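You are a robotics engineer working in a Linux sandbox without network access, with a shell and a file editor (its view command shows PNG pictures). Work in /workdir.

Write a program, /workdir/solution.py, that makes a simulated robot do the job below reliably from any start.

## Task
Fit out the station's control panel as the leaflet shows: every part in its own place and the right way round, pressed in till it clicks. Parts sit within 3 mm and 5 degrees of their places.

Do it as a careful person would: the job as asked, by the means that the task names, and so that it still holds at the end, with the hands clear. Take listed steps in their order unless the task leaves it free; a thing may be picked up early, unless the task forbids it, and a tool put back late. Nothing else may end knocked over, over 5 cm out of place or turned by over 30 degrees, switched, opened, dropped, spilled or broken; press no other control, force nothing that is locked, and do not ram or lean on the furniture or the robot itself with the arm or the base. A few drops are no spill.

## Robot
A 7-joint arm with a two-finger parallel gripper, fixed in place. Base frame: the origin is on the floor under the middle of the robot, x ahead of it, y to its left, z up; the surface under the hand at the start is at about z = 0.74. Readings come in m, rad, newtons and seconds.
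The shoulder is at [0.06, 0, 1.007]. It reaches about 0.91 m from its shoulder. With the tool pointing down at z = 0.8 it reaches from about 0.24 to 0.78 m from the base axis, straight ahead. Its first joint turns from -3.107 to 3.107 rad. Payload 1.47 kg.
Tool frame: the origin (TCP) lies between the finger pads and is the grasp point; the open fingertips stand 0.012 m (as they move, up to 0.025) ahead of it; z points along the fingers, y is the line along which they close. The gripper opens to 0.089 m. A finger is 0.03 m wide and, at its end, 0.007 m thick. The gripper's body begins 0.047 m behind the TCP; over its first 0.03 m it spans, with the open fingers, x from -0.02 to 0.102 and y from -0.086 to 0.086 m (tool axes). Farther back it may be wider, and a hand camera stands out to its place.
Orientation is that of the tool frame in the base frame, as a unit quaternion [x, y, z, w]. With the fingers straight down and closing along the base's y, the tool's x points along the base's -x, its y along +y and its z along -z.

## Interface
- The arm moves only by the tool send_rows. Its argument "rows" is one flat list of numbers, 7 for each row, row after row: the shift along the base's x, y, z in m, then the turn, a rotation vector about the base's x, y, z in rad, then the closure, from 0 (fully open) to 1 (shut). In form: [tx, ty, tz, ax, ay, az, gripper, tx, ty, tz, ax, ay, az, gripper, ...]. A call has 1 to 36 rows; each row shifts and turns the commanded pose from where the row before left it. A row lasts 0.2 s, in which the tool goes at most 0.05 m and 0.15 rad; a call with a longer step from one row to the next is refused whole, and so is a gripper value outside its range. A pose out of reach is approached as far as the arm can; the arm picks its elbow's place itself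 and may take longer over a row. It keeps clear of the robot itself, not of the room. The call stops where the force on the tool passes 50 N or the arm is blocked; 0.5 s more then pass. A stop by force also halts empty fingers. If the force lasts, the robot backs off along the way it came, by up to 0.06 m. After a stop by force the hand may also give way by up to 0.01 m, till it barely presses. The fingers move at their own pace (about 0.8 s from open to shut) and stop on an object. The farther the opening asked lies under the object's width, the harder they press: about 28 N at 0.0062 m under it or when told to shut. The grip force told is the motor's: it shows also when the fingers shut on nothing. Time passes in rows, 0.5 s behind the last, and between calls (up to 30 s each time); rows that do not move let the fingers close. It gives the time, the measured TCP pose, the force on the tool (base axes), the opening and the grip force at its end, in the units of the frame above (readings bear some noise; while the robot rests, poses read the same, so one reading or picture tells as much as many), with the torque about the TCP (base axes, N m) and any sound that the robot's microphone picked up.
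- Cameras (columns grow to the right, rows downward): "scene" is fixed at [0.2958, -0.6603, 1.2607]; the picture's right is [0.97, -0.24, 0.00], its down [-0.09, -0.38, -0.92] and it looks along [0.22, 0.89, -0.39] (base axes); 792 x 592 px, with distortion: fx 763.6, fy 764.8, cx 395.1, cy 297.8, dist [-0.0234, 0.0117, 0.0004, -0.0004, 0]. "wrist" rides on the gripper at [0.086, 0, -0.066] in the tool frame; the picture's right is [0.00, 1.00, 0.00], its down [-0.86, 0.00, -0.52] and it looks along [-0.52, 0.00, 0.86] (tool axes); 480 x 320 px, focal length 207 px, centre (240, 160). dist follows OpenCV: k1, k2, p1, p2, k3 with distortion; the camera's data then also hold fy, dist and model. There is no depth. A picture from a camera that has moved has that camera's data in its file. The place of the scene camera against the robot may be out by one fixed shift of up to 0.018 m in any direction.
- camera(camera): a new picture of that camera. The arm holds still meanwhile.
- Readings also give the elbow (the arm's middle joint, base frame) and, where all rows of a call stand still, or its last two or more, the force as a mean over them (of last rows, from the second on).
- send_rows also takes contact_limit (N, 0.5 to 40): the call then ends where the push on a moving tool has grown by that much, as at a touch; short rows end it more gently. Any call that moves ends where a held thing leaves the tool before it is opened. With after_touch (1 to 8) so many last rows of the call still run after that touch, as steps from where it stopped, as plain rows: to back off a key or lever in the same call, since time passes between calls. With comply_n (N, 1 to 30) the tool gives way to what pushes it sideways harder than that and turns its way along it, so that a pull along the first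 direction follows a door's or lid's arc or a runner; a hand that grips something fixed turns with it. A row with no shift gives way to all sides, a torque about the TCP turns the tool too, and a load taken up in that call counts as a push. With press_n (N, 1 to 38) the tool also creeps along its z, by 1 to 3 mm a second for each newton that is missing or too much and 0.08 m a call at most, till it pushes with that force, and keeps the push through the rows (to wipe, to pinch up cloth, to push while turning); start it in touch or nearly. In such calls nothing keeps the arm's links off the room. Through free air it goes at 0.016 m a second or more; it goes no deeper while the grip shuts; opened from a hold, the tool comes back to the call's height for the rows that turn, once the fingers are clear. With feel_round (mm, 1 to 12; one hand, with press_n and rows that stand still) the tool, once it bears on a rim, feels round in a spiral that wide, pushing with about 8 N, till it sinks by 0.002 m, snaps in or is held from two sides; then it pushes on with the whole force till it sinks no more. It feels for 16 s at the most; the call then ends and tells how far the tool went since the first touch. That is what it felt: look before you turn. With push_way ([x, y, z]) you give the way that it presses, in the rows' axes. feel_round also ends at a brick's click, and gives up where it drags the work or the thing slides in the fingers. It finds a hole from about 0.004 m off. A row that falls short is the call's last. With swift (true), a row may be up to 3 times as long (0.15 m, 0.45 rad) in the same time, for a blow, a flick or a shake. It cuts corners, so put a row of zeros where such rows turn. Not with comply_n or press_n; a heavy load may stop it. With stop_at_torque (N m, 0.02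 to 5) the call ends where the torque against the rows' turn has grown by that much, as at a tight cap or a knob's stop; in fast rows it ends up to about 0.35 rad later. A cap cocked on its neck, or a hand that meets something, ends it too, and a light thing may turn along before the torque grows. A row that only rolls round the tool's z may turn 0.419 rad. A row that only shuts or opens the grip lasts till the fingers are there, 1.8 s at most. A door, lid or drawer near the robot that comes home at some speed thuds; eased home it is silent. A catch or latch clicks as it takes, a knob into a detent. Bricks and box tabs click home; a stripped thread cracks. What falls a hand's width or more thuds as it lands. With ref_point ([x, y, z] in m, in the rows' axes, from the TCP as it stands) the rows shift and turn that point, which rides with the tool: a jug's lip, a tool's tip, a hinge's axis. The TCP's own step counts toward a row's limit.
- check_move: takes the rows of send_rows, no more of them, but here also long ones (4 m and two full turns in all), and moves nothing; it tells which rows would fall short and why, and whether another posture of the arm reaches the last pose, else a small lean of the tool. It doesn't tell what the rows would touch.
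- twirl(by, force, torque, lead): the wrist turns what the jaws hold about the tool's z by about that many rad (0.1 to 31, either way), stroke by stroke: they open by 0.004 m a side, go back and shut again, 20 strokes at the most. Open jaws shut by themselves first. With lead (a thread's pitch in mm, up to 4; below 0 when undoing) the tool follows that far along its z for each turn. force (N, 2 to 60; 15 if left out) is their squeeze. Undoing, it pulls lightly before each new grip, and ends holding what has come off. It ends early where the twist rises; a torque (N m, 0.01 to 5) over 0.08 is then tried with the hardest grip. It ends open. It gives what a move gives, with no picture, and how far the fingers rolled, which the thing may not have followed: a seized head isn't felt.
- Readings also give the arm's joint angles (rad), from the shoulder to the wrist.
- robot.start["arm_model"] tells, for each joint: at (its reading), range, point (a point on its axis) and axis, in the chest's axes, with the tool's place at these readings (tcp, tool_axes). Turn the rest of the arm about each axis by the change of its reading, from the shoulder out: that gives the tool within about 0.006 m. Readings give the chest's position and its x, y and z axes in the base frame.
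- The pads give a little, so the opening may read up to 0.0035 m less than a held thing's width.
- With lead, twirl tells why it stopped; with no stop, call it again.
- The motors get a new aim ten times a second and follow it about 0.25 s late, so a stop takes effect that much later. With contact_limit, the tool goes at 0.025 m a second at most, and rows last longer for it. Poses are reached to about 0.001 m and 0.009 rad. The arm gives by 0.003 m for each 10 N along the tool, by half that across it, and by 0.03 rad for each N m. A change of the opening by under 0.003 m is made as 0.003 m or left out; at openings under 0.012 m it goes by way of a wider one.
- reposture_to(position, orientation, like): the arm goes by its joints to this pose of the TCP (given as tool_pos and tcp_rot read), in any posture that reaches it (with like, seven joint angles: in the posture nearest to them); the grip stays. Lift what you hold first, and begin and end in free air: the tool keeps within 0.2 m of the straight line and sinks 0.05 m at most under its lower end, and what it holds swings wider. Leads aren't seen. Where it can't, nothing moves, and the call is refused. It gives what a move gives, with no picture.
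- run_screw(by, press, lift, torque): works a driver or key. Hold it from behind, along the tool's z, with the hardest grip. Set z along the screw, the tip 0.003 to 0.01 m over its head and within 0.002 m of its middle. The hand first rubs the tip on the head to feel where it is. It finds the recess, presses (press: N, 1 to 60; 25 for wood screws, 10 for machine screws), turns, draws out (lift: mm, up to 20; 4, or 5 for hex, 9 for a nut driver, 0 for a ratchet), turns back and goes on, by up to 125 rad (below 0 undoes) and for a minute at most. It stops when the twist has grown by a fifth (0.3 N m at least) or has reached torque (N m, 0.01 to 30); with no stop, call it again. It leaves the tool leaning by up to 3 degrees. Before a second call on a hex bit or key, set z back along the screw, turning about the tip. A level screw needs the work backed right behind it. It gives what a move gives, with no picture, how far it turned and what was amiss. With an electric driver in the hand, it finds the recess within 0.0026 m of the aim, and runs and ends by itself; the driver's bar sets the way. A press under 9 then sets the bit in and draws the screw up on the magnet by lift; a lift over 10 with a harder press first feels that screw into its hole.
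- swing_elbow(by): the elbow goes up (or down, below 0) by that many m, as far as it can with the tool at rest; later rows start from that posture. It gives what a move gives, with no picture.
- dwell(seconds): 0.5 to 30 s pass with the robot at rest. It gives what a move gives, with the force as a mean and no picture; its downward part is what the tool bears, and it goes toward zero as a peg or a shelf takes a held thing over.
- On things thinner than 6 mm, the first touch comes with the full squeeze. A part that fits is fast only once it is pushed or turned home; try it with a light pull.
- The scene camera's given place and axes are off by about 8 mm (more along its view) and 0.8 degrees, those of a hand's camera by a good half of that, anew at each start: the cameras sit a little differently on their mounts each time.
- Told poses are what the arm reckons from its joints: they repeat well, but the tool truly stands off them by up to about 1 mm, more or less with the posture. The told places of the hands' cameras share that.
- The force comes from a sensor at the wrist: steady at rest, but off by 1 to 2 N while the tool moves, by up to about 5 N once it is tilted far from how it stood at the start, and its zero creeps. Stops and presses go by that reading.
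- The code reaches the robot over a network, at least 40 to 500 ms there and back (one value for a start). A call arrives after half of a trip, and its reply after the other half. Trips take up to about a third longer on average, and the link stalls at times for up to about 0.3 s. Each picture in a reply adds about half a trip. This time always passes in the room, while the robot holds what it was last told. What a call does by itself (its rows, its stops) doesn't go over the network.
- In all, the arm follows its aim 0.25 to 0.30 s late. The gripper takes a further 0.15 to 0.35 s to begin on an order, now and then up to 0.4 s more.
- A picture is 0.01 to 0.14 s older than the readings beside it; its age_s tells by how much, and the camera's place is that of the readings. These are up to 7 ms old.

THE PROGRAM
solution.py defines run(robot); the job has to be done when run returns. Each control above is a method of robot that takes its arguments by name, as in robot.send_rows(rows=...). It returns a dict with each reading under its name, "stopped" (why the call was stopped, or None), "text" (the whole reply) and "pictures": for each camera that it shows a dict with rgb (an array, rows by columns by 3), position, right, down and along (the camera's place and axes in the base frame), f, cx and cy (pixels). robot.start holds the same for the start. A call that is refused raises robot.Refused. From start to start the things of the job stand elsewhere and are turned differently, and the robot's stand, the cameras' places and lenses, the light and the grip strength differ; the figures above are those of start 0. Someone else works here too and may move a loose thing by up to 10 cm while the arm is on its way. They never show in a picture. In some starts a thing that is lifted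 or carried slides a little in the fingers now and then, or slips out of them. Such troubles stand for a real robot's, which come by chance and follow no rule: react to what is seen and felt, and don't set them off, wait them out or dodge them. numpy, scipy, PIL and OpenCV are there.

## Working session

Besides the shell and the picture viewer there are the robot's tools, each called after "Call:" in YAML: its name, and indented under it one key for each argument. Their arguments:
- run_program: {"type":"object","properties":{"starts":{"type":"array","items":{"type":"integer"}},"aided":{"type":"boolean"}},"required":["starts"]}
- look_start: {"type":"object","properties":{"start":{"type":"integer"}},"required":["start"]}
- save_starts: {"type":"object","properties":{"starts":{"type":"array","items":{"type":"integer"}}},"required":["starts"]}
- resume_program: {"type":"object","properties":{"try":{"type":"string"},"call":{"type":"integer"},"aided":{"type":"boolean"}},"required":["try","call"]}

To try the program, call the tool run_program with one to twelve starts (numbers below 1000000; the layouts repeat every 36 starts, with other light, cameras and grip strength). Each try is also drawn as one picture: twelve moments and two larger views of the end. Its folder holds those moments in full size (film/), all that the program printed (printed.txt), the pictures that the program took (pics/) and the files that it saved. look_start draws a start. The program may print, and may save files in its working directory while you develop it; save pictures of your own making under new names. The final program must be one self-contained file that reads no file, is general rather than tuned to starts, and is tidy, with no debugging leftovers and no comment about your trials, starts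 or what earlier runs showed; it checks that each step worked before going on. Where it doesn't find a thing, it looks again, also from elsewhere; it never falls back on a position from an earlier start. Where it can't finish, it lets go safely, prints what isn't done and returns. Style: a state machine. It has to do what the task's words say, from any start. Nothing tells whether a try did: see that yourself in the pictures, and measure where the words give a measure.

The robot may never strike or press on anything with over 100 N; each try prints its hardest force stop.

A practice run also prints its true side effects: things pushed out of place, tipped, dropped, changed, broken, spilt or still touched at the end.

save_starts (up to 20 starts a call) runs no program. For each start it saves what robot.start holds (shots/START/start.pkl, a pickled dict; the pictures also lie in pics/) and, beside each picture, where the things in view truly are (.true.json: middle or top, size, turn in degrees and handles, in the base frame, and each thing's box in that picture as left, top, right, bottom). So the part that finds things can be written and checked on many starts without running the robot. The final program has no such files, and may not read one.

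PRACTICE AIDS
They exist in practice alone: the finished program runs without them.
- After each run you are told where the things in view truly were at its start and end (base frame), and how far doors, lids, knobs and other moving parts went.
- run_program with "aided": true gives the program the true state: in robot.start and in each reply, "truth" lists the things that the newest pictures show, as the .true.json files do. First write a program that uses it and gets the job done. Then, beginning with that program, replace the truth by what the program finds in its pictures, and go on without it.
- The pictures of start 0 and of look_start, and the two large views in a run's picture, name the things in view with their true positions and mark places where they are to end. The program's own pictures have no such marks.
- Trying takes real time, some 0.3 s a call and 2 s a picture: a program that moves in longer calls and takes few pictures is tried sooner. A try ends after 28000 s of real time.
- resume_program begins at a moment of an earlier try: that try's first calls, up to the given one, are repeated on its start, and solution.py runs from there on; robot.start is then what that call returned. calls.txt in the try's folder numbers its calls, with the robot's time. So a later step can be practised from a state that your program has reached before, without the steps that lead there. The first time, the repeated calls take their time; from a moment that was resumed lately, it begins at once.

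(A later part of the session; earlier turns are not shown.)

```bash
cd /workdir && python dev/build.py final && cp solution.py dev/final_v2.py && awk 'length>120' solution.py; wc solution.py; grep -n -E "note\(|mark\(|open\(|pickle|truth|start [0-9]|trial|debug" solution.py; python -m pyflakes solution.py 2>&1 | head; sed -n 1,75p solution.py
```

```text
 1969 11954 96983 solution.py
python3.13: No module named pyflakes
"""Fit out the control panel as its leaflet shows.

A state machine finds the panel and the loose parts with the wrist camera, by fitting box
models to its pictures.  Part by part, in the leaflet's order, it stands the part up on a
free spot of the bench, takes it from above, measures how it sits in the fingers, plugs it
in and presses it home.  Lengths are in metres, except in the shapes, which are in mm.
"""
import itertools
from collections import namedtuple

import cv2
import numpy as np
from scipy import ndimage
from scipy.spatial.transform import Rotation

MM = 0.001
BENCH_Z = 0.74
EX, EY, UP = np.eye(3)


# ---------------------------------------------------------------- poses

def unit(v):
    return v / (np.linalg.norm(v, axis=-1, keepdims=True) + 1e-12)


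def turn(rotvec):
    return cv2.Rodrigues(np.asarray(rotvec, float))[0]


def turn_of(R):
    return Rotation.from_matrix(R).as_rotvec()


def pose(R=None, p=(0, 0, 0)):
    T = np.eye(4)
    if R is not None:
        T[:3, :3] = R
    T[:3, 3] = p
    return T


def inverse(T):
    return pose(T[:3, :3].T, -T[:3, :3].T @ T[:3, 3])


def carry(T, points):
    return points @ T[:3, :3].T + T[:3, 3]


def shifted(T, by):
    """One pose or several, moved along the base's axes."""
    out = T.copy()
    out[..., :3, 3] += by
    return out


def heading(v):
    return float(np.arctan2(v[1], v[0]))


def wrap(angle):
    return (angle + np.pi) % (2 * np.pi) - np.pi


def gap_between(A, B):
    """Distance and angle between two poses."""
    cos = (np.sum(A[:3, :3] * B[:3, :3]) - 1) / 2
    return np.linalg.norm(A[:3, 3] - B[:3, 3]), np.arccos(np.clip(cos, -1, 1))


# ---------------------------------------------------------------- shapes

COLOURS = {
    'bench': (122, 140, 155), 'floor': (32, 31, 36), 'black': (14, 17, 22), 'coal': (32, 35, 39),
```

Call:
run_program:
  starts: [103,104,105,106,107,108,109,110,111,112,113,114]

```text
start 103: the program ran to its end; ended at 1670 s after 713 calls; force stops 0; side effects: none; picture: runs/031_start103/film.png
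truly, at the start (base frame, m): power module middle [0.527, 0.193, 0.761], turned -125.0 degrees; processor module middle [0.566, 0.298, 0.761], turned 156.0 degrees; input module middle [0.327, 0.302, 0.754], turned -135.0 degrees; output module middle [0.357, 0.02, 0.754], turned -163.0 degrees; analogue module middle [0.326, 0.12, 0.754], turned -117.0 degrees; end module middle [0.463, 0.377, 0.752], turned -37.0 degrees; orange terminal block middle [0.299, -0.174, 0.748], turned -87.0 degrees; green terminal block middle [0.702, -0.178, 0.748], turned 0.0 degrees; red terminal block middle [0.64, -0.346, 0.748], turned 69.0 degrees; blue terminal block middle [0.37, -0.294, 0.748], turned 98.0 degrees; memory card middle [0.345, -0.1, 0.76], turned -90.0 degrees; plug-in relay middle [0.424, -0.404, 0.751], turned 175.0 degrees; plug-in relay middle [0.367, -0.152, 0.751], turned 18.0 degrees; plug-in relay middle [0.526, -0.315, 0.751], turned 42.0 degrees; plug-in relay middle [0.484, -0.201, 0.751], turned -33.0 degrees; purple fuse carrier middle [0.41, -0.474, 0.747], turned -113.0 degrees
truly, at the end (base frame, m): power module middle [0.547, 0.083, 0.796], turned -90.0 degrees; processor module middle [0.547, 0.039, 0.799], turned -90.0 degrees; input module middle [0.547, 0.002, 0.797], turned -90.0 degrees; output module middle [0.547, -0.028, 0.796], turned -90.0 degrees; analogue module middle [0.547, -0.058, 0.796], turned -90.0 degrees; end module middle [0.547, -0.086, 0.783], turned -90.0 degrees; orange terminal block middle [0.552, 0.083, 0.834], turned -90.0 degrees; green terminal block middle [0.552, 0.002, 0.834], turned -90.0 degrees; red terminal block middle [0.552, -0.028, 0.834], turned -90.0 degrees; blue terminal block middle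 [0.552, -0.058, 0.834], turned -90.0 degrees; memory card middle [0.553, 0.039, 0.837], turned -90.0 degrees; plug-in relay middle [0.449, 0.122, 0.792], turned -90.0 degrees; plug-in relay middle [0.449, 0.08, 0.792], turned -90.0 degrees; plug-in relay middle [0.449, -0.004, 0.792], turned -90.0 degrees; plug-in relay middle [0.449, 0.038, 0.792], turned -90.0 degrees; purple fuse carrier middle [0.449, -0.056, 0.781], turned -90.0 degrees
The panel is fitted out.

start 104: the program ran to its end; ended at 1345 s after 642 calls; force stops 0; side effects: none; picture: runs/031_start104/film.png
truly, at the start (base frame, m): power module middle [0.189, 0.597, 0.761], turned -27.0 degrees; processor module middle [0.358, 0.369, 0.761], turned -58.0 degrees; input module middle [0.306, 0.784, 0.754], turned -60.0 degrees; output module middle [0.319, 0.631, 0.754], turned -97.0 degrees; analogue module middle [0.23, 0.504, 0.754], turned -84.0 degrees; end module middle [0.381, 0.692, 0.752], turned 29.0 degrees; orange terminal block middle [0.741, 0.044, 0.748], turned 6.0 degrees; green terminal block middle [0.529, 0.229, 0.748], turned -179.0 degrees; red terminal block middle [0.782, 0.14, 0.748], turned 42.0 degrees; blue terminal block middle [0.347, 0.284, 0.748], turned -61.0 degrees; memory card middle [0.421, 0.279, 0.76], turned -45.0 degrees; plug-in relay middle [0.713, 0.299, 0.751], turned -27.0 degrees; plug-in relay middle [0.575, 0.27, 0.751], turned 144.0 degrees; plug-in relay middle [0.653, 0.173, 0.751], turned 129.0 degrees; plug-in relay middle [0.63, 0.035, 0.751], turned -126.0 degrees; purple fuse carrier middle [0.635, 0.327, 0.747], turned -73.0 degrees
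truly, at the end (base frame, m): power module middle [0.434, 0.551, 0.796], turned -45.0 degrees; processor module middle [0.465, 0.52, 0.799], turned -45.0 degrees; input module middle [0.492, 0.494, 0.797], turned -45.0 degrees; output module middle [0.513, 0.473, 0.796], turned -45.0 degrees; analogue module middle [0.534, 0.452, 0.797], turned -45.0 degrees; end module middle [0.554, 0.432, 0.784], turned -45.0 degrees; orange terminal block middle [0.438, 0.555, 0.834], turned -45.0 degrees; green terminal block middle [0.495, 0.498, 0.834], turned -45.0 degrees; red terminal block middle [0.516, 0.476, 0.834], turned -45.0 degrees; blue terminal block middle [0.537, 0.455, 0.834], turned -45.0 degrees; memory card middle [0.469, 0.524, 0.837], turned -45.0 degrees; plug-in relay middle [0.397, 0.45, 0.792], turned -45.0 degrees; plug-in relay middle [0.337, 0.51, 0.792], turned -45.0 degrees; plug-in relay middle [0.426, 0.421, 0.792], turned -45.0 degrees; plug-in relay middle [0.367, 0.48, 0.792], turned -45.0 degrees; purple fuse carrier middle [0.463, 0.384, 0.781], turned -45.0 degrees
The panel is fitted out.

start 105: the program ran to its end; ended at 1375 s after 662 calls; force stops 0; side effects: none; picture: runs/031_start105/film.png
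truly, at the start (base frame, m): power module middle [0.609, 0.295, 0.761], turned -97.0 degrees; processor module middle [0.282, 0.388, 0.761], turned 166.0 degrees; input module middle [0.418, 0.327, 0.754], turned -100.0 degrees; output module middle [0.463, 0.483, 0.754], turned 83.0 degrees; analogue module middle [0.322, 0.188, 0.754], turned 93.0 degrees; end module middle [0.493, 0.371, 0.752], turned 31.0 degrees; orange terminal block middle [0.479, -0.137, 0.748], turned -52.0 degrees; green terminal block middle [0.547, -0.156, 0.748], turned 110.0 degrees; red terminal block middle [0.435, -0.309, 0.748], turned -2.0 degrees; blue terminal block middle [0.527, -0.3, 0.748], turned -49.0 degrees; memory card middle [0.345, -0.05, 0.76], turned -90.0 degrees; plug-in relay middle [0.374, 0.006, 0.751], turned 90.0 degrees; plug-in relay middle [0.362, 0.064, 0.751], turned 168.0 degrees; plug-in relay middle [0.67, -0.272, 0.751], turned -4.0 degrees; plug-in relay middle [0.364, -0.241, 0.751], turned -88.0 degrees; purple fuse carrier middle [0.32, -0.338, 0.747], turned -174.0 degrees
truly, at the end (base frame, m): power module middle [0.547, 0.133, 0.796], turned -90.0 degrees; processor module middle [0.547, 0.089, 0.799], turned -90.0 degrees; input module middle [0.547, 0.052, 0.796], turned -90.0 degrees; output module middle [0.547, 0.022, 0.797], turned -90.0 degrees; analogue module middle [0.547, -0.008, 0.797], turned -90.0 degrees; end module middle [0.547, -0.036, 0.784], turned -90.0 degrees; orange terminal block middle [0.552, 0.133, 0.834], turned -90.0 degrees; green terminal block middle [0.552, 0.052, 0.834], turned -90.0 degrees; red terminal block middle [0.552, 0.022, 0.834], turned -90.0 degrees; blue terminal block middle [0.552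, -0.008, 0.834], turned -90.0 degrees; memory card middle [0.552, 0.089, 0.837], turned -90.0 degrees; plug-in relay middle [0.449, 0.172, 0.792], turned -90.0 degrees; plug-in relay middle [0.449, 0.088, 0.792], turned -90.0 degrees; plug-in relay middle [0.449, 0.046, 0.792], turned -90.0 degrees; plug-in relay middle [0.449, 0.13, 0.792], turned -90.0 degrees; purple fuse carrier middle [0.449, -0.006, 0.781], turned -90.0 degrees
The panel is fitted out.

start 106: the program ran to its end; ended at 1447 s after 607 calls; force stops 0; side effects: none; picture: runs/031_start106/film.png
truly, at the start (base frame, m): power module middle [0.144, 0.692, 0.761], turned 38.0 degrees; processor module middle [0.212, 0.592, 0.761], turned -27.0 degrees; input module middle [0.278, 0.695, 0.754], turned 29.0 degrees; output module middle [0.392, 0.665, 0.754], turned 75.0 degrees; analogue module middle [0.095, 0.606, 0.754], turned -60.0 degrees; end module middle [0.278, 0.472, 0.752], turned -149.0 degrees; orange terminal block middle [0.492, 0.226, 0.748], turned -158.0 degrees; green terminal block middle [0.592, 0.07, 0.748], turned -90.0 degrees; red terminal block middle [0.383, 0.32, 0.748], turned -169.0 degrees; blue terminal block middle [0.64, 0.282, 0.748], turned -38.0 degrees; memory card middle [0.421, 0.279, 0.76], turned -45.0 degrees; plug-in relay middle [0.317, 0.356, 0.751], turned 133.0 degrees; plug-in relay middle [0.737, -0.011, 0.751], turned 115.0 degrees; plug-in relay middle [0.36, 0.26, 0.751], turned 91.0 degrees; plug-in relay middle [0.707, 0.111, 0.751], turned 132.0 degrees; purple fuse carrier middle [0.698, 0.325, 0.747], turned -2.0 degrees
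truly, at the end (base frame, m): power module middle [0.434, 0.551, 0.796], turned -45.0 degrees; processor module middle [0.465, 0.521, 0.799], turned -45.0 degrees; input module middle [0.492, 0.494, 0.796], turned -45.0 degrees; output module middle [0.513, 0.473, 0.797], turned -45.0 degrees; analogue module middle [0.534, 0.452, 0.797], turned -45.0 degrees; end module middle [0.554, 0.432, 0.784], turned -45.0 degrees; orange terminal block middle [0.438, 0.555, 0.834], turned -46.0 degrees; green terminal block middle [0.495, 0.498, 0.834], turned -45.0 degrees; red terminal block middle [0.517, 0.477, 0.834], turned -45.0 degrees; blue terminal block middle [0.537, 0.456, 0.834], turned -45.0 degrees; memory card middle [0.469, 0.524, 0.837], turned -45.0 degrees; plug-in relay middle [0.337, 0.51, 0.792], turned -45.0 degrees; plug-in relay middle [0.426, 0.421, 0.792], turned -45.0 degrees; plug-in relay middle [0.397, 0.45, 0.792], turned -45.0 degrees; plug-in relay middle [0.367, 0.48, 0.792], turned -45.0 degrees; purple fuse carrier middle [0.463, 0.384, 0.781], turned -45.0 degrees
The panel is fitted out.

start 107: the program ran to its end; ended at 1329 s after 647 calls; force stops 0; side effects: none; picture: runs/031_start107/film.png
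truly, at the start (base frame, m): power module middle [0.21, 0.294, 0.761], turned 129.0 degrees; processor module middle [0.245, 0.668, 0.761], turned 146.0 degrees; input module middle [0.174, 0.487, 0.754], turned 53.0 degrees; output module middle [0.317, 0.468, 0.754], turned -81.0 degrees; analogue module middle [0.353, 0.233, 0.754], turned -11.0 degrees; end module middle [0.273, 0.552, 0.752], turned 147.0 degrees; orange terminal block middle [0.621, 0.09, 0.748], turned -84.0 degrees; green terminal block middle [0.681, -0.078, 0.748], turned -33.0 degrees; red terminal block middle [0.574, 0.152, 0.748], turned -38.0 degrees; blue terminal block middle [0.535, 0.046, 0.748], turned -179.0 degrees; memory card middle [0.421, 0.138, 0.76], turned -45.0 degrees; plug-in relay middle [0.447, 0.161, 0.752], turned 71.0 degrees; plug-in relay middle [0.775, -0.093, 0.751], turned 122.0 degrees; plug-in relay middle [0.464, 0.062, 0.751], turned 7.0 degrees; plug-in relay middle [0.679, 0.055, 0.751], turned 133.0 degrees; purple fuse carrier middle [0.743, 0.111, 0.747], turned -15.0 degrees
truly, at the end (base frame, m): power module middle [0.434, 0.41, 0.796], turned -45.0 degrees; processor module middle [0.465, 0.379, 0.799], turned -45.0 degrees; input module middle [0.492, 0.353, 0.796], turned -45.0 degrees; output module middle [0.513, 0.331, 0.796], turned -45.0 degrees; analogue module middle [0.534, 0.31, 0.796], turned -45.0 degrees; end module middle [0.554, 0.29, 0.784], turned -45.0 degrees; orange terminal block middle [0.438, 0.413, 0.834], turned -45.0 degrees; green terminal block middle [0.495, 0.356, 0.834], turned -45.0 degrees; red terminal block middle [0.516, 0.335, 0.834], turned -45.0 degrees; blue terminal block middle [0.538, 0.314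, 0.834], turned -46.0 degrees; memory card middle [0.469, 0.383, 0.837], turned -45.0 degrees; plug-in relay middle [0.337, 0.368, 0.792], turned -45.0 degrees; plug-in relay middle [0.367, 0.339, 0.792], turned -45.0 degrees; plug-in relay middle [0.426, 0.279, 0.792], turned -45.0 degrees; plug-in relay middle [0.397, 0.309, 0.792], turned -45.0 degrees; purple fuse carrier middle [0.463, 0.242, 0.781], turned -45.0 degrees
The panel is fitted out.

start 108: the program ran to its end; ended at 1399 s after 631 calls; force stops 0; side effects: none; picture: runs/031_start108/film.png
truly, at the start (base frame, m): power module middle [0.377, 0.52, 0.761], turned 92.0 degrees; processor module middle [0.146, 0.579, 0.761], turned 25.0 degrees; input module middle [0.307, 0.68, 0.754], turned 144.0 degrees; output module middle [0.195, 0.381, 0.754], turned -105.0 degrees; analogue module middle [0.297, 0.26, 0.754], turned -47.0 degrees; end module middle [0.259, 0.487, 0.752], turned 105.0 degrees; orange terminal block middle [0.507, 0.122, 0.748], turned -124.0 degrees; green terminal block middle [0.711, -0.037, 0.748], turned 98.0 degrees; red terminal block middle [0.673, 0.151, 0.748], turned -92.0 degrees; blue terminal block middle [0.468, 0.084, 0.748], turned 8.0 degrees; memory card middle [0.421, 0.138, 0.76], turned -45.0 degrees; plug-in relay middle [0.374, 0.199, 0.751], turned 166.0 degrees; plug-in relay middle [0.488, -0.004, 0.751], turned -73.0 degrees; plug-in relay middle [0.648, 0.004, 0.751], turned -76.0 degrees; plug-in relay middle [0.443, 0.17, 0.751], turned 128.0 degrees; purple fuse carrier middle [0.563, 0.166, 0.747], turned -177.0 degrees
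truly, at the end (base frame, m): power module middle [0.434, 0.41, 0.797], turned -45.0 degrees; processor module middle [0.465, 0.379, 0.799], turned -45.0 degrees; input module middle [0.492, 0.353, 0.797], turned -45.0 degrees; output module middle [0.513, 0.331, 0.796], turned -46.0 degrees; analogue module middle [0.534, 0.31, 0.796], turned -45.0 degrees; end module middle [0.554, 0.29, 0.783], turned -45.0 degrees; orange terminal block middle [0.438, 0.414, 0.834], turned -45.0 degrees; green terminal block middle [0.495, 0.356, 0.834], turned -45.0 degrees; red terminal block middle [0.516, 0.335, 0.834], turned -45.0 degrees; blue terminal block middle [0.537, 0.314, 0.834], turned -45.0 degrees; memory card middle [0.469, 0.383, 0.837], turned -45.0 degrees; plug-in relay middle [0.337, 0.368, 0.792], turned -45.0 degrees; plug-in relay middle [0.426, 0.279, 0.792], turned -45.0 degrees; plug-in relay middle [0.367, 0.339, 0.792], turned -45.0 degrees; plug-in relay middle [0.397, 0.309, 0.792], turned -45.0 degrees; purple fuse carrier middle [0.463, 0.242, 0.781], turned -45.0 degrees
The panel is fitted out.

start 109: the program ran to its end; ended at 1371 s after 631 calls; force stops 0; side effects: none; picture: runs/031_start109/film.png
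truly, at the start (base frame, m): power module middle [0.195, 0.407, 0.761], turned 118.0 degrees; processor module middle [0.264, 0.6, 0.761], turned 152.0 degrees; input module middle [0.189, 0.547, 0.754], turned 31.0 degrees; output module middle [0.228, 0.79, 0.754], turned 86.0 degrees; analogue module middle [0.116, 0.472, 0.754], turned 52.0 degrees; end module middle [0.15, 0.672, 0.752], turned -23.0 degrees; orange terminal block middle [0.282, 0.3, 0.748], turned 156.0 degrees; green terminal block middle [0.804, 0.274, 0.748], turned -164.0 degrees; red terminal block middle [0.631, 0.29, 0.748], turned -156.0 degrees; blue terminal block middle [0.601, 0.2, 0.748], turned -151.0 degrees; memory card middle [0.385, 0.244, 0.76], turned -45.0 degrees; plug-in relay middle [0.579, 0.129, 0.751], turned -89.0 degrees; plug-in relay middle [0.533, 0.175, 0.751], turned 150.0 degrees; plug-in relay middle [0.559, 0.245, 0.751], turned -50.0 degrees; plug-in relay middle [0.694, 0.11, 0.751], turned -131.0 degrees; purple fuse carrier middle [0.79, 0.354, 0.747], turned 123.0 degrees
truly, at the end (base frame, m): power module middle [0.399, 0.516, 0.797], turned -45.0 degrees; processor module middle [0.43, 0.485, 0.799], turned -45.0 degrees; input module middle [0.456, 0.459, 0.796], turned -45.0 degrees; output module middle [0.477, 0.438, 0.796], turned -45.0 degrees; analogue module middle [0.499, 0.416, 0.796], turned -45.0 degrees; end module middle [0.518, 0.396, 0.784], turned -45.0 degrees; orange terminal block middle [0.403, 0.52, 0.834], turned -45.0 degrees; green terminal block middle [0.46, 0.463, 0.834], turned -45.0 degrees; red terminal block middle [0.481, 0.441, 0.834], turned -45.0 degrees; blue terminal block middle [0.502, 0.42, 0.834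], turned -45.0 degrees; memory card middle [0.433, 0.489, 0.837], turned -45.0 degrees; plug-in relay middle [0.302, 0.474, 0.792], turned -45.0 degrees; plug-in relay middle [0.391, 0.385, 0.792], turned -45.0 degrees; plug-in relay middle [0.361, 0.415, 0.792], turned -45.0 degrees; plug-in relay middle [0.332, 0.445, 0.792], turned -45.0 degrees; yellow fuse carrier middle [0.452, 0.324, 0.781], turned -45.0 degrees
Not fitted: purple fuse carrier

start 110: the program ran to its end; ended at 1416 s after 687 calls; force stops 0; side effects: none; picture: runs/031_start110/film.png
truly, at the start (base frame, m): power module middle [0.267, 0.765, 0.761], turned -31.0 degrees; processor module middle [0.171, 0.706, 0.761], turned -29.0 degrees; input module middle [0.123, 0.469, 0.754], turned -126.0 degrees; output module middle [0.225, 0.526, 0.754], turned -5.0 degrees; analogue module middle [0.302, 0.626, 0.754], turned 159.0 degrees; end module middle [0.253, 0.341, 0.752], turned -7.0 degrees; orange terminal block middle [0.632, 0.281, 0.748], turned 9.0 degrees; green terminal block middle [0.692, 0.368, 0.748], turned 47.0 degrees; red terminal block middle [0.562, 0.154, 0.748], turned 122.0 degrees; blue terminal block middle [0.495, 0.164, 0.748], turned -20.0 degrees; memory card middle [0.385, 0.244, 0.76], turned -45.0 degrees; plug-in relay middle [0.596, 0.348, 0.751], turned -147.0 degrees; plug-in relay middle [0.524, 0.247, 0.751], turned -54.0 degrees; plug-in relay middle [0.735, 0.13, 0.751], turned -151.0 degrees; plug-in relay middle [0.648, 0.163, 0.751], turned 103.0 degrees; purple fuse carrier middle [0.798, 0.376, 0.747], turned 176.0 degrees
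truly, at the end (base frame, m): power module middle [0.399, 0.516, 0.797], turned -45.0 degrees; processor module middle [0.43, 0.485, 0.799], turned -45.0 degrees; input module middle [0.456, 0.459, 0.797], turned -45.0 degrees; output module middle [0.477, 0.438, 0.796], turned -45.0 degrees; analogue module middle [0.498, 0.417, 0.797], turned -45.0 degrees; end module middle [0.518, 0.397, 0.784], turned -45.0 degrees; orange terminal block middle [0.402, 0.52, 0.834], turned -45.0 degrees; green terminal block middle [0.46, 0.463, 0.834], turned -45.0 degrees; red terminal block middle [0.481, 0.441, 0.834], turned -45.0 degrees; blue terminal block middle [0.502, 0.42, 0.834], turned -45.0 degrees; memory card middle [0.434, 0.489, 0.837], turned -45.0 degrees; plug-in relay middle [0.391, 0.385, 0.792], turned -45.0 degrees; plug-in relay middle [0.361, 0.415, 0.792], turned -45.0 degrees; plug-in relay middle [0.302, 0.474, 0.792], turned -45.0 degrees; plug-in relay middle [0.332, 0.445, 0.792], turned -45.0 degrees; purple fuse carrier middle [0.428, 0.349, 0.781], turned -45.0 degrees
The panel is fitted out.

start 111: the program ran to its end; ended at 1351 s after 666 calls; force stops 0; side effects: none; picture: runs/031_start111/film.png
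truly, at the start (base frame, m): power module middle [0.346, 0.278, 0.761], turned 179.0 degrees; processor module middle [0.342, 0.02, 0.761], turned -77.0 degrees; input module middle [0.533, 0.263, 0.754], turned -19.0 degrees; output module middle [0.318, -0.116, 0.754], turned 100.0 degrees; analogue module middle [0.348, 0.156, 0.754], turned 9.0 degrees; end module middle [0.576, 0.158, 0.752], turned -170.0 degrees; orange terminal block middle [0.366, -0.513, 0.748], turned 71.0 degrees; green terminal block middle [0.45, -0.283, 0.748], turned -135.0 degrees; red terminal block middle [0.331, -0.407, 0.748], turned -146.0 degrees; blue terminal block middle [0.624, -0.317, 0.748], turned -45.0 degrees; memory card middle [0.345, -0.2, 0.76], turned -90.0 degrees; plug-in relay middle [0.612, -0.483, 0.751], turned 121.0 degrees; plug-in relay middle [0.396, -0.371, 0.751], turned 176.0 degrees; plug-in relay middle [0.304, -0.219, 0.751], turned 173.0 degrees; plug-in relay middle [0.668, -0.252, 0.751], turned -178.0 degrees; purple fuse carrier middle [0.348, -0.297, 0.747], turned -12.0 degrees
truly, at the end (base frame, m): power module middle [0.547, -0.017, 0.796], turned -90.0 degrees; processor module middle [0.547, -0.061, 0.799], turned -90.0 degrees; input module middle [0.547, -0.098, 0.796], turned -90.0 degrees; output module middle [0.547, -0.128, 0.797], turned -90.0 degrees; analogue module middle [0.547, -0.158, 0.796], turned -90.0 degrees; end module middle [0.547, -0.186, 0.784], turned -90.0 degrees; orange terminal block middle [0.552, -0.017, 0.834], turned -90.0 degrees; green terminal block middle [0.552, -0.098, 0.834], turned -90.0 degrees; red terminal block middle [0.552, -0.128, 0.834], turned -90.0 degrees; blue terminal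 block middle [0.552, -0.158, 0.834], turned -90.0 degrees; memory card middle [0.552, -0.061, 0.837], turned -90.0 degrees; plug-in relay middle [0.449, -0.02, 0.792], turned -90.0 degrees; plug-in relay middle [0.449, 0.022, 0.792], turned -90.0 degrees; plug-in relay middle [0.449, -0.104, 0.792], turned -90.0 degrees; plug-in relay middle [0.449, -0.062, 0.792], turned -90.0 degrees; purple fuse carrier middle [0.449, -0.156, 0.781], turned -90.0 degrees
The panel is fitted out.

start 112: the program ran to its end; ended at 1372 s after 647 calls; force stops 0; side effects: none; picture: runs/031_start112/film.png
truly, at the start (base frame, m): power module middle [0.21, 0.382, 0.761], turned -137.0 degrees; processor module middle [0.082, 0.643, 0.761], turned 45.0 degrees; input module middle [0.513, 0.552, 0.754], turned 53.0 degrees; output module middle [0.138, 0.495, 0.754], turned -153.0 degrees; analogue module middle [0.299, 0.284, 0.754], turned -130.0 degrees; end module middle [0.232, 0.635, 0.752], turned -36.0 degrees; orange terminal block middle [0.587, 0.262, 0.748], turned -40.0 degrees; green terminal block middle [0.77, 0.251, 0.748], turned -42.0 degrees; red terminal block middle [0.435, 0.164, 0.748], turned -157.0 degrees; blue terminal block middle [0.647, 0.121, 0.748], turned 127.0 degrees; memory card middle [0.385, 0.244, 0.76], turned -45.0 degrees; plug-in relay middle [0.551, 0.141, 0.751], turned 42.0 degrees; plug-in relay middle [0.731, 0.282, 0.751], turned -155.0 degrees; plug-in relay middle [0.471, 0.223, 0.751], turned -155.0 degrees; plug-in relay middle [0.647, 0.196, 0.751], turned 46.0 degrees; purple fuse carrier middle [0.348, 0.327, 0.747], turned 36.0 degrees
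truly, at the end (base frame, m): power module middle [0.399, 0.516, 0.797], turned -45.0 degrees; processor module middle [0.43, 0.485, 0.799], turned -45.0 degrees; input module middle [0.456, 0.459, 0.796], turned -45.0 degrees; output module middle [0.477, 0.438, 0.797], turned -45.0 degrees; analogue module middle [0.498, 0.416, 0.797], turned -45.0 degrees; end module middle [0.518, 0.397, 0.783], turned -45.0 degrees; orange terminal block middle [0.403, 0.52, 0.834], turned -45.0 degrees; green terminal block middle [0.46, 0.463, 0.834], turned -45.0 degrees; red terminal block middle [0.481, 0.441, 0.834], turned -45.0 degrees; blue terminal block middle [0.502, 0.42, 0.834], turned -45.0 degrees; memory card middle [0.433, 0.489, 0.837], turned -45.0 degrees; plug-in relay middle [0.302, 0.474, 0.792], turned -45.0 degrees; plug-in relay middle [0.332, 0.445, 0.792], turned -45.0 degrees; plug-in relay middle [0.391, 0.385, 0.792], turned -45.0 degrees; plug-in relay middle [0.361, 0.415, 0.792], turned -45.0 degrees; purple fuse carrier middle [0.428, 0.349, 0.781], turned -45.0 degrees
The panel is fitted out.

start 113: the program ran to its end; ended at 1461 s after 681 calls; force stops 0; side effects: none; picture: runs/031_start113/film.png
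truly, at the start (base frame, m): power module middle [0.042, 0.713, 0.761], turned -100.0 degrees; processor module middle [0.056, 0.551, 0.761], turned 57.0 degrees; input module middle [0.214, 0.727, 0.754], turned 168.0 degrees; output module middle [0.105, 0.628, 0.754], turned 149.0 degrees; analogue module middle [0.271, 0.64, 0.754], turned -107.0 degrees; end module middle [0.158, 0.526, 0.752], turned -152.0 degrees; orange terminal block middle [0.242, 0.428, 0.748], turned -57.0 degrees; green terminal block middle [0.282, 0.38, 0.748], turned 134.0 degrees; red terminal block middle [0.608, 0.247, 0.748], turned 69.0 degrees; blue terminal block middle [0.491, 0.23, 0.748], turned 66.0 degrees; memory card middle [0.35, 0.279, 0.76], turned -45.0 degrees; plug-in relay middle [0.744, 0.309, 0.751], turned 100.0 degrees; plug-in relay middle [0.575, 0.174, 0.751], turned -146.0 degrees; plug-in relay middle [0.46, 0.098, 0.751], turned 95.0 degrees; plug-in relay middle [0.716, 0.099, 0.751], turned -118.0 degrees; purple fuse carrier middle [0.716, 0.432, 0.747], turned -92.0 degrees
truly, at the end (base frame, m): power module middle [0.363, 0.551, 0.797], turned -45.0 degrees; processor module middle [0.395, 0.52, 0.799], turned -44.0 degrees; input module middle [0.421, 0.494, 0.797], turned -45.0 degrees; output module middle [0.442, 0.473, 0.797], turned -45.0 degrees; analogue module middle [0.463, 0.452, 0.797], turned -45.0 degrees; end module middle [0.483, 0.432, 0.784], turned -45.0 degrees; orange terminal block middle [0.367, 0.555, 0.834], turned -45.0 degrees; green terminal block middle [0.424, 0.498, 0.834], turned -45.0 degrees; red terminal block middle [0.445, 0.477, 0.834], turned -45.0 degrees; blue terminal block middle [0.467, 0.456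, 0.834], turned -45.0 degrees; memory card middle [0.398, 0.524, 0.837], turned -45.0 degrees; plug-in relay middle [0.326, 0.451, 0.793], turned -45.0 degrees; plug-in relay middle [0.267, 0.51, 0.792], turned -45.0 degrees; plug-in relay middle [0.356, 0.421, 0.792], turned -45.0 degrees; plug-in relay middle [0.296, 0.48, 0.792], turned -45.0 degrees; purple fuse carrier middle [0.392, 0.384, 0.781], turned -45.0 degrees
The panel is fitted out.

start 114: the program ran to its end; ended at 1378 s after 661 calls; force stops 0; side effects: none; picture: runs/031_start114/film.png
truly, at the start (base frame, m): power module middle [0.187, 0.58, 0.761], turned 120.0 degrees; processor module middle [0.305, 0.593, 0.761], turned -160.0 degrees; input module middle [0.174, 0.449, 0.754], turned 21.0 degrees; output module middle [0.244, 0.652, 0.754], turned 46.0 degrees; analogue module middle [0.248, 0.373, 0.754], turned 45.0 degrees; end module middle [0.299, 0.312, 0.752], turned -8.0 degrees; orange terminal block middle [0.277, 0.249, 0.748], turned -135.0 degrees; green terminal block middle [0.545, 0.198, 0.748], turned 123.0 degrees; red terminal block middle [0.704, 0.134, 0.748], turned 22.0 degrees; blue terminal block middle [0.736, 0.068, 0.748], turned -8.0 degrees; memory card middle [0.421, 0.209, 0.76], turned -45.0 degrees; plug-in relay middle [0.432, 0.131, 0.751], turned -31.0 degrees; plug-in relay middle [0.371, 0.239, 0.751], turned 164.0 degrees; plug-in relay middle [0.585, 0.068, 0.751], turned -103.0 degrees; plug-in relay middle [0.647, 0.291, 0.751], turned -54.0 degrees; purple fuse carrier middle [0.848, 0.294, 0.747], turned 100.0 degrees
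truly, at the end (base frame, m): power module middle [0.434, 0.481, 0.797], turned -45.0 degrees; processor module middle [0.465, 0.45, 0.799], turned -45.0 degrees; input module middle [0.492, 0.424, 0.796], turned -45.0 degrees; output module middle [0.513, 0.402, 0.797], turned -45.0 degrees; analogue module middle [0.534, 0.381, 0.797], turned -45.0 degrees; end module middle [0.554, 0.361, 0.784], turned -45.0 degrees; orange terminal block middle [0.438, 0.484, 0.834], turned -45.0 degrees; green terminal block middle [0.495, 0.427, 0.834], turned -45.0 degrees; red terminal block middle [0.516, 0.406, 0.834], turned -45.0 degrees; blue terminal block middle [0.538, 0.385, 0.834], turned -45.0 degrees; memory card middle [0.469, 0.454, 0.837], turned -45.0 degrees; plug-in relay middle [0.426, 0.35, 0.792], turned -45.0 degrees; plug-in relay middle [0.337, 0.439, 0.792], turned -45.0 degrees; plug-in relay middle [0.367, 0.409, 0.792], turned -45.0 degrees; plug-in relay middle [0.397, 0.38, 0.792], turned -45.0 degrees; purple fuse carrier middle [0.463, 0.313, 0.781], turned -45.0 degrees
The panel is fitted out.
```

View /workdir/runs/031_start109/film.png

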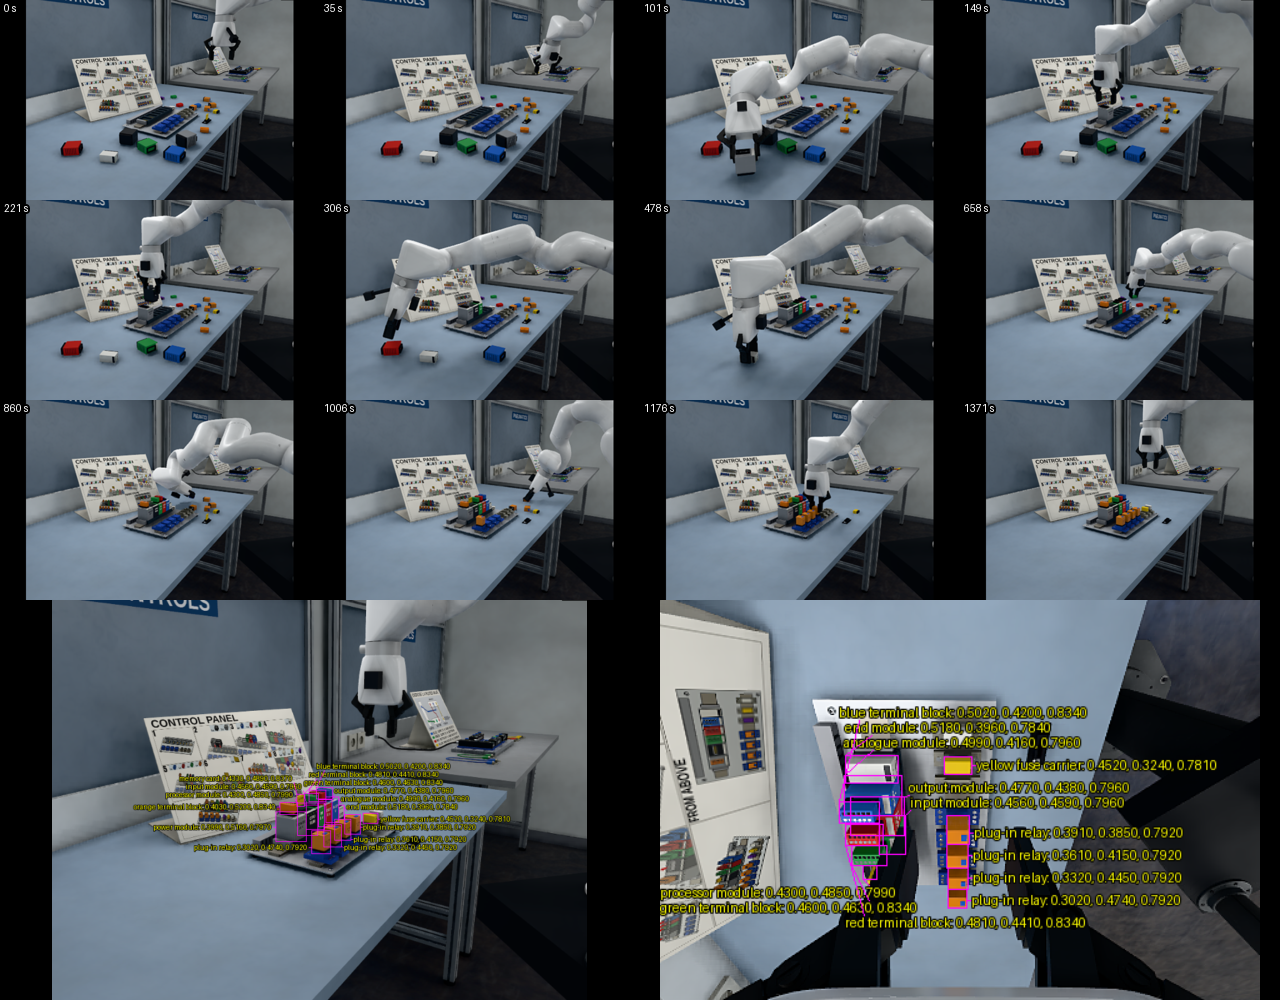

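```bash
cd /workdir; ls runs/031_start109 runs/031_start109/pics | head -40; ls runs/031_start109/pics | wc -l; tail -130 runs/031_start109/calls.txt | awk '{printf "%s:%s:%s  ",$1,$2,$4} END{print ""}'; cat src/h_plan.py
```

```text
runs/031_start109:
calls.txt
film
film.png
pics
printed.txt
solution.py

runs/031_start109/pics:
000_scene.json
000_scene.png
000_wrist.json
000_wrist.png
005_wrist.json
005_wrist.png
008_wrist.json
008_wrist.png
016_wrist.json
016_wrist.png
019_wrist.json
019_wrist.png
021_wrist.json
021_wrist.png
024_wrist.json
024_wrist.png
026_wrist.json
026_wrist.png
029_wrist.json
029_wrist.png
032_wrist.json
032_wrist.png
034_wrist.json
034_wrist.png
037_wrist.json
037_wrist.png
039_wrist.json
039_wrist.png
043_wrist.json
043_wrist.png
046_wrist.json
276
502:1097.8:camera  503:1101.7:send_rows  504:1103.2:send_rows  505:1104.6:send_rows  506:1108.5:send_rows  507:1108.7:camera  508:1110.6:send_rows  509:1110.8:camera  510:1112.5:send_rows  511:1114.2:send_rows  512:1115.9:send_rows  513:1117.6:send_rows  514:1118.9:send_rows  515:1120.2:send_rows  516:1122.2:send_rows  517:1124.1:send_rows  518:1124.3:camera  519:1131.2:send_rows  520:1131.4:camera  521:1135.3:send_rows  522:1137.3:send_rows  523:1138.6:send_rows  524:1143.4:send_rows  525:1143.6:camera  526:1146.1:send_rows  527:1148.9:send_rows  528:1150.2:send_rows  529:1152.1:send_rows  530:1159.1:send_rows  531:1159.3:camera  532:1163.2:send_rows  533:1165.1:send_rows  534:1166.4:send_rows  535:1170.1:send_rows  536:1170.3:camera  537:1172.2:send_rows  538:1172.4:camera  539:1174.2:send_rows  540:1175.9:send_rows  541:1177.6:send_rows  542:1179.3:send_rows  543:1180.7:send_rows  544:1182.0:send_rows  545:1183.7:send_rows  546:1185.6:send_rows  547:1185.8:camera  548:1192.7:send_rows  549:1192.9:camera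  550:1198.0:send_rows  551:1198.2:camera  552:1202.1:send_rows  553:1202.2:camera  554:1207.0:send_rows  555:1207.2:camera  556:1212.2:send_rows  557:1212.3:camera  558:1216.6:send_rows  559:1216.8:camera  560:1221.9:send_rows  561:1222.0:camera  562:1226.0:send_rows  563:1226.1:camera  564:1230.1:send_rows  565:1232.1:send_rows  566:1233.4:send_rows  567:1239.0:send_rows  568:1239.2:camera  569:1241.7:send_rows  570:1244.2:send_rows  571:1245.5:send_rows  572:1247.4:send_rows  573:1249.1:swing_elbow  574:1256.3:send_rows  575:1256.4:camera  576:1260.4:send_rows  577:1262.2:send_rows  578:1263.5:send_rows  579:1269.2:send_rows  580:1269.4:camera  581:1271.3:send_rows  582:1271.5:camera  583:1273.1:send_rows  584:1274.8:send_rows  585:1276.5:send_rows  586:1277.8:send_rows  587:1279.2:send_rows  588:1280.9:send_rows  589:1282.8:send_rows  590:1283.0:camera  591:1286.5:send_rows  592:1286.7:camera  593:1290.6:send_rows  594:1292.6:send_rows  595:1293.9:send_rows  596:1299.2:send_rows  597:1299.4:camera  598:1301.9:send_rows  599:1304.0:send_rows  600:1305.3:send_rows  601:1307.2:send_rows  602:1309.2:swing_elbow  603:1315.9:send_rows  604:1316.1:camera  605:1320.0:send_rows  606:1322.0:send_rows  607:1323.3:send_rows  608:1330.1:send_rows  609:1330.2:camera  610:1332.7:send_rows  611:1334.8:send_rows  612:1336.1:send_rows  613:1338.0:send_rows  614:1344.9:send_rows  615:1345.1:camera  616:1349.0:send_rows  617:1350.9:send_rows  618:1352.2:send_rows  619:1355.0:send_rows  620:1355.2:camera  621:1357.1:send_rows  622:1357.3:camera  623:1359.0:send_rows  624:1360.7:send_rows  625:1362.4:send_rows  626:1363.7:send_rows  627:1365.0:send_rows  628:1366.8:send_rows  629:1368.7:send_rows  630:1368.8:camera  631:1371.3:send_rows  


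# ---------------------------------------------------------------- planning

HOVER, LIFT, LEAST_ROOM = 0.055, 0.025, 0.2 * MM
WELL_INSIDE, ELBOW_ROOM = 0.2, 0.1
GAPS = ((0.007, 0.6), (0.0035, 0))
LEANS = (0, -10, 10, -20, 20, -35, 35, -50, 50)
SIDES = (UP, EX, -EX, EY, -EY, -UP)
Grasp = namedtuple('Grasp', 'tool width opening hold dip', defaults=[0.0])
Move = namedtuple('Move', 'part grasp place')


def grasps(shape, closing, approaches, leeway=9):
    """Grasps in a part's frame that close along one of its axes, up to about leeway (mm) off its middle.

    hold tells how well the pads cover the part.
    """
    lo, hi = shape.lo[0], shape.hi[0]
    centre, width = np.where(closing, shape.middle, (lo + hi) / 2), np.abs(closing) @ shape.size
    face = (lo + hi) / 2 + (hi - lo) * ((np.indices((9, 9, 9)).reshape(3, -1).T + 0.5) / 9 - 0.5)
    face_area = np.prod((hi - lo)[closing == 0])
    tips = MM * np.array([(side, 0, depth) for side in range(-leeway, leeway + 1, 3)
                          for depth in np.arange(-leeway - 1.5, 11, 1.5)])
    out = []
    for approach, across in itertools.product(approaches, (closing, -closing)):
        R = np.array([np.cross(across, approach), across, approach]).T
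        x, _, z = ((face - centre) @ R - tips[:, None]).transpose(2, 0, 1)
        covered = np.sqrt(face_area * np.mean((np.abs(x) < 0.014) & (z < 0) & (z > -0.036), 1))
        inside = tips[:, 2] - ((shape.corners - centre) @ approach).min()
        for tip, size in zip(tips[inside < 0.04], covered[inside < 0.04]):
            if size > 0.008:
                tool = pose(R, centre + R @ tip - approach * fingertip_reach(width))
                hold = 2 * min(size / 0.024, 1) - abs(tip[0]) / 0.03
                out += [Grasp(tool, width, width + 2 * gap, hold + bonus) for gap, bonus in GAPS]
    return out


def pinches(shape, up, closing, approaches):
    """Grasps of a card by its edges: from just over it, the fingertips dip till they touch what it lies on."""
    width, face, out = np.abs(closing) @ shape.size, EY * np.sign(up[1]), []
    for approach, across in itertools.product(approaches, (closing, -closing)):
        R = np.array([np.cross(across, approach), across, approach]).T
        tilt = R[:, 0] @ face
        to_corner = -0.0155 * np.sign(tilt) * R[:, 0] * (abs(tilt) > 0.1)
        corner = shape.middle + 0.6 * to_corner * (1, 0, 1) + face * (shape.size[1] / 2 + MM)
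        tool = pose(R, corner - to_corner - approach * fingertip_reach(width))
        out += [Grasp(tool, width, width + 2 * gap, bonus - abs(tilt), shape.size[1] + 2 * MM) for gap, bonus in GAPS]
    return out


def leaning_grasps(shape, up, closing, toward, degrees, leeway=9):
    """Grasps that come from the part's upper side, leaning by so many degrees toward another side."""
    approaches = [-up * np.cos(a) - toward * np.sin(a) for a in np.radians(degrees)]
    if shape.size[1] < 0.005 and abs(up[1]) > 0.7:
        return pinches(shape, up, closing, approaches)
    return grasps(shape, closing, approaches, leeway)


def turning_grasps(shape, up, goal):
    """Grasps with which a part's side goal can be brought to the top."""
    return leaning_grasps(shape, up, np.cross(up, goal), goal, (30, 35, 45, 55, 60))


def shifting_grasps(shape, up, leeway):
    """Grasps from above of a part that has this direction of its own pointing upward."""
    out = []
    for closing in np.eye(3)[np.abs(up) < 0.72]:
        top = unit(up - closing * (up @ closing))
        out += leaning_grasps(shape, top, closing, np.cross(top, closing), LEANS, leeway)
    return out


def withdrawn(tools, by):
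    """Tool poses raised by so much in the plane of their finger pads."""
    closing = tools[..., :3, 1]
    return shifted(tools, by * unit(UP - closing * closing[..., 2:]))


def above_bench(candidates, T):
    """The grasps that keep the hand off the bench with the part at this pose."""
    tools = T @ np.array([grasp.tool for grasp in candidates])
    kinds, keep = np.array([grasp.opening for grasp in candidates]), np.zeros(len(candidates), bool)
    for opening in np.unique(kinds):
        same = kinds == opening
        boxes = placed(hand_solids(opening, candidates[np.argmax(same)].width), tools[same])
        keep[same] = lowest(boxes) > BENCH_Z + 2 * MM
    return list(itertools.compress(candidates, keep))


class Planner:
    """Chooses grasps, and places on the bench."""

    def __init__(self, arm, scene):
        self.arm, self.scene = arm, scene

    def comfort(self, candidates, tools, obstacles, least_room):
        """How good it is to come down to each tool pose with its grasp: -inf without reach or room."""
        postures, reached = self.arm.solve(tools)
        reached &= self.arm.solve(withdrawn(tools, HOVER))[1]
        kinds, room = np.array([grasp.opening for grasp in candidates]), np.full(len(tools), -1.0)
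        for opening in np.unique(kinds[reached]):
            same = reached & (kinds == opening)
            boxes = with_arm(self.arm, postures[same], hand_solids(opening, candidates[np.argmax(same)].width))
            room[same] = np.minimum(clearance(boxes, obstacles), lowest(boxes[:, :len(body_boxes())]) - BENCH_Z)
        return np.where(room > least_room, 2 * np.minimum(room / 0.01, 1) - strain(postures), -np.inf)

    def ranked(self, part, candidates, poses, least_room):
        """The grasps that work with the part at each of the poses, the best first."""
        obstacles = self.scene.obstacles(part)
        for T in poses:
            candidates = candidates and above_bench(candidates, T)
        if not candidates:
            return []
        tools = np.array([grasp.tool for grasp in candidates])
        merit = np.array([grasp.hold for grasp in candidates])
        for T in poses:
            merit += self.comfort(candidates, T @ tools, obstacles, least_room) / len(poses)
        return [candidates[i] for i in np.argsort(-merit) if np.isfinite(merit[i])]

    def works(self, part, grasp, T, least_room=LEAST_ROOM):
        """Whether there is reach and room for a grasp with the part at this pose."""
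        return bool(self.ranked(part, [grasp], [shifted(T, UP * MM)], least_room))

    def plugging_grasps(self, part):
        """Grasps from above, rather with the camera on the side where the panel is still empty."""
        return [grasp._replace(hold=grasp.hold + grasp.tool[0, 0]) for grasp in grasps(part.shape, EY, [-UP])]

    def next_grasps(self, part, up):
        """A few grasps, one of which has to work for a part to get on from resting with this side up."""
        if up @ UP > 0:
            return self.ranked(part, self.plugging_grasps(part), [self.scene.seat_of(part)], MM)[:1]
        goal = EY if up @ UP < 0 else UP
        found = turning_grasps(part.shape, up, goal)
        for side in up, goal:
            found = above_bench(found, resting(part.shape, side, 0, (0, 0)))
        kinds = {tuple(grasp.tool[:3, :3].ravel()): grasp for grasp in sorted(found, key=lambda grasp: grasp.hold)}
        return list(kinds.values())

    def free_spots(self, part, near):
        """Spots with room round them, well inside the bench, in easy reach and not far from a point."""
        scene = self.scene
        points = scene.grid[::4, ::4].reshape(-1, 3)
        points = points[scene.margin_on_bench(points) > 0.045]
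        for spot in scene.shunned[-4:]:
            points = points[np.linalg.norm((points - spot)[:, :2], axis=1) > ELBOW_ROOM]
        radius = np.linalg.norm(points - scene.shoulder, axis=1)
        boxes = scene.obstacles(part)
        local = np.einsum('bij,nbj->nbi', boxes[:, :3], points[:, None] + UP * 0.01 - boxes[:, 3])
        free = np.linalg.norm(np.maximum(np.abs(local) - boxes[:, 4], 0), axis=2).min(1)
        merit = np.minimum(free, 0.09) - 0.12 * np.linalg.norm(points - near, axis=1)
        merit += 0.3 * np.minimum(scene.margin_on_bench(points), WELL_INSIDE)
        merit[free < np.linalg.norm(part.shape.size) / 2] = -np.inf
        order = np.argsort(-merit)[:np.isfinite(merit).sum()]
        rings = [order[(radius[order] > low) & (radius[order] <= low + 0.09)][:9] for low in (0.33, 0.42, 0.51, 0.6)]
        return list(points[np.concatenate(rings)])

    def place_for(self, part, grasp, up, near, least_room, drop=0.0):
        """Where to set a part down, held so and with this side up, so that it can be taken on from there."""
        spots = self.free_spots(part, near)
        if not spots:
            return None
        obstacles, yaws = self.scene.obstacles(part), np.radians(np.arange(0, 360, 15))
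        poses = np.array([resting(part.shape, up, yaw, at) for at in spots for yaw in yaws])
        merit = self.comfort([grasp] * len(poses), shifted(poses, UP * drop) @ grasp.tool, obstacles, least_room)
        poses, merit = poses[np.isfinite(merit)], merit[np.isfinite(merit)]
        if not len(poses):
            return None
        onward = [self.comfort([other] * len(poses), poses @ other.tool, obstacles, least_room)
                  for other in self.next_grasps(part, up)]
        merit += np.max(onward or 0, 0) - 2 * np.linalg.norm(poses[:, :3, 3] - near, axis=1)
        merit += 12 * np.minimum(self.scene.margin_on_bench(poses[:, :3, 3]), WELL_INSIDE)
        return shifted(poses[np.argmax(merit)], UP * drop) if np.isfinite(merit.max()) else None

    def any_place(self, part, grasp, near):
        """Where to set a part down however it is held: upright if possible, and from as low as possible."""
        for drop in 0, 0.002, 0.005, 0.01, 0.02:
            for up in SIDES:
                if above_bench([grasp], shifted(resting(part.shape, up, 0, (0, 0)), UP * drop)):
                    place = self.place_for(part, grasp, up, near, 2 * MM, drop)
                    if place is not None:
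                        return place
        return None

    def setting_down(self, part, candidates, up, least_room):
        candidates = above_bench(candidates, resting(part.shape, up, 0, (0, 0)))
        tried = set()
        for grasp in self.ranked(part, candidates, [part.pose], least_room):
            kind = tuple(grasp.tool[:3, :3].ravel())
            if kind not in tried:
                tried.add(kind)
                place = self.place_for(part, grasp, up, part.middle, 0.006)
                if place is not None:
                    return Move(part, grasp, place)
        return None

    def progress(self, part, least_room):
        """A move that plugs the part in (its place is None) or brings it a quarter turn nearer to upright."""
        up = upper_side(part.pose)
        if up @ UP > 0:
            found = self.ranked(part, self.plugging_grasps(part), [part.pose, self.scene.seat_of(part)], least_room)
            return Move(part, found[0], None) if found else None
        for goal in (EY, -EY, EX, -EX) if up @ UP < 0 else (UP,):
            move = self.setting_down(part, turning_grasps(part.shape, up, goal), goal, least_room)
            if move:
                return move
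        return None

    def shifting(self, part, least_room):
        """A move that takes a part to a free spot as it lies; a perched one may end with any side up."""
        up = part.pose[2, :3] if part.lie == 'perched' else upper_side(part.pose)
        candidates = shifting_grasps(part.shape, up, 9 if least_room > 2 * MM else 21)
        for goal in sorted(SIDES, key=lambda side: -side @ up)[:5 if part.lie == 'perched' else 1]:
            move = self.setting_down(part, candidates, goal, least_room)
            if move:
                return move
        return None

    def own_move(self, part, least_room):
        ways = {'flat': (self.progress, self.shifting), 'perched': (self.shifting,), 'stowed': (self.progress,)}
        return next(filter(None, (way(part, least_room) for way in ways[part.lie])), None)

    def clearing(self, part):
        """A move that takes a close neighbour away from a part."""
        others = [other for other in self.scene.loose if other is not part and other.pose is not None
                  and other.lie != 'stowed' and np.linalg.norm(other.middle - part.middle) < 0.9 * ELBOW_ROOM]
        others.sort(key=lambda other: np.linalg.norm(other.middle - part.middle))
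        self.scene.shunned.append(part.middle)
        return next(filter(None, (self.shifting(other, 2 * MM) for other in others)), None)

    def next_move(self, part):
        """The next move for a part's sake, with as much room round the hand as can be had; at worst it brushes by."""
        return (self.own_move(part, 3 * MM) or self.own_move(part, 1.2 * MM) or self.clearing(part)
                or self.own_move(part, LEAST_ROOM) or self.own_move(part, -1.2 * MM))
```

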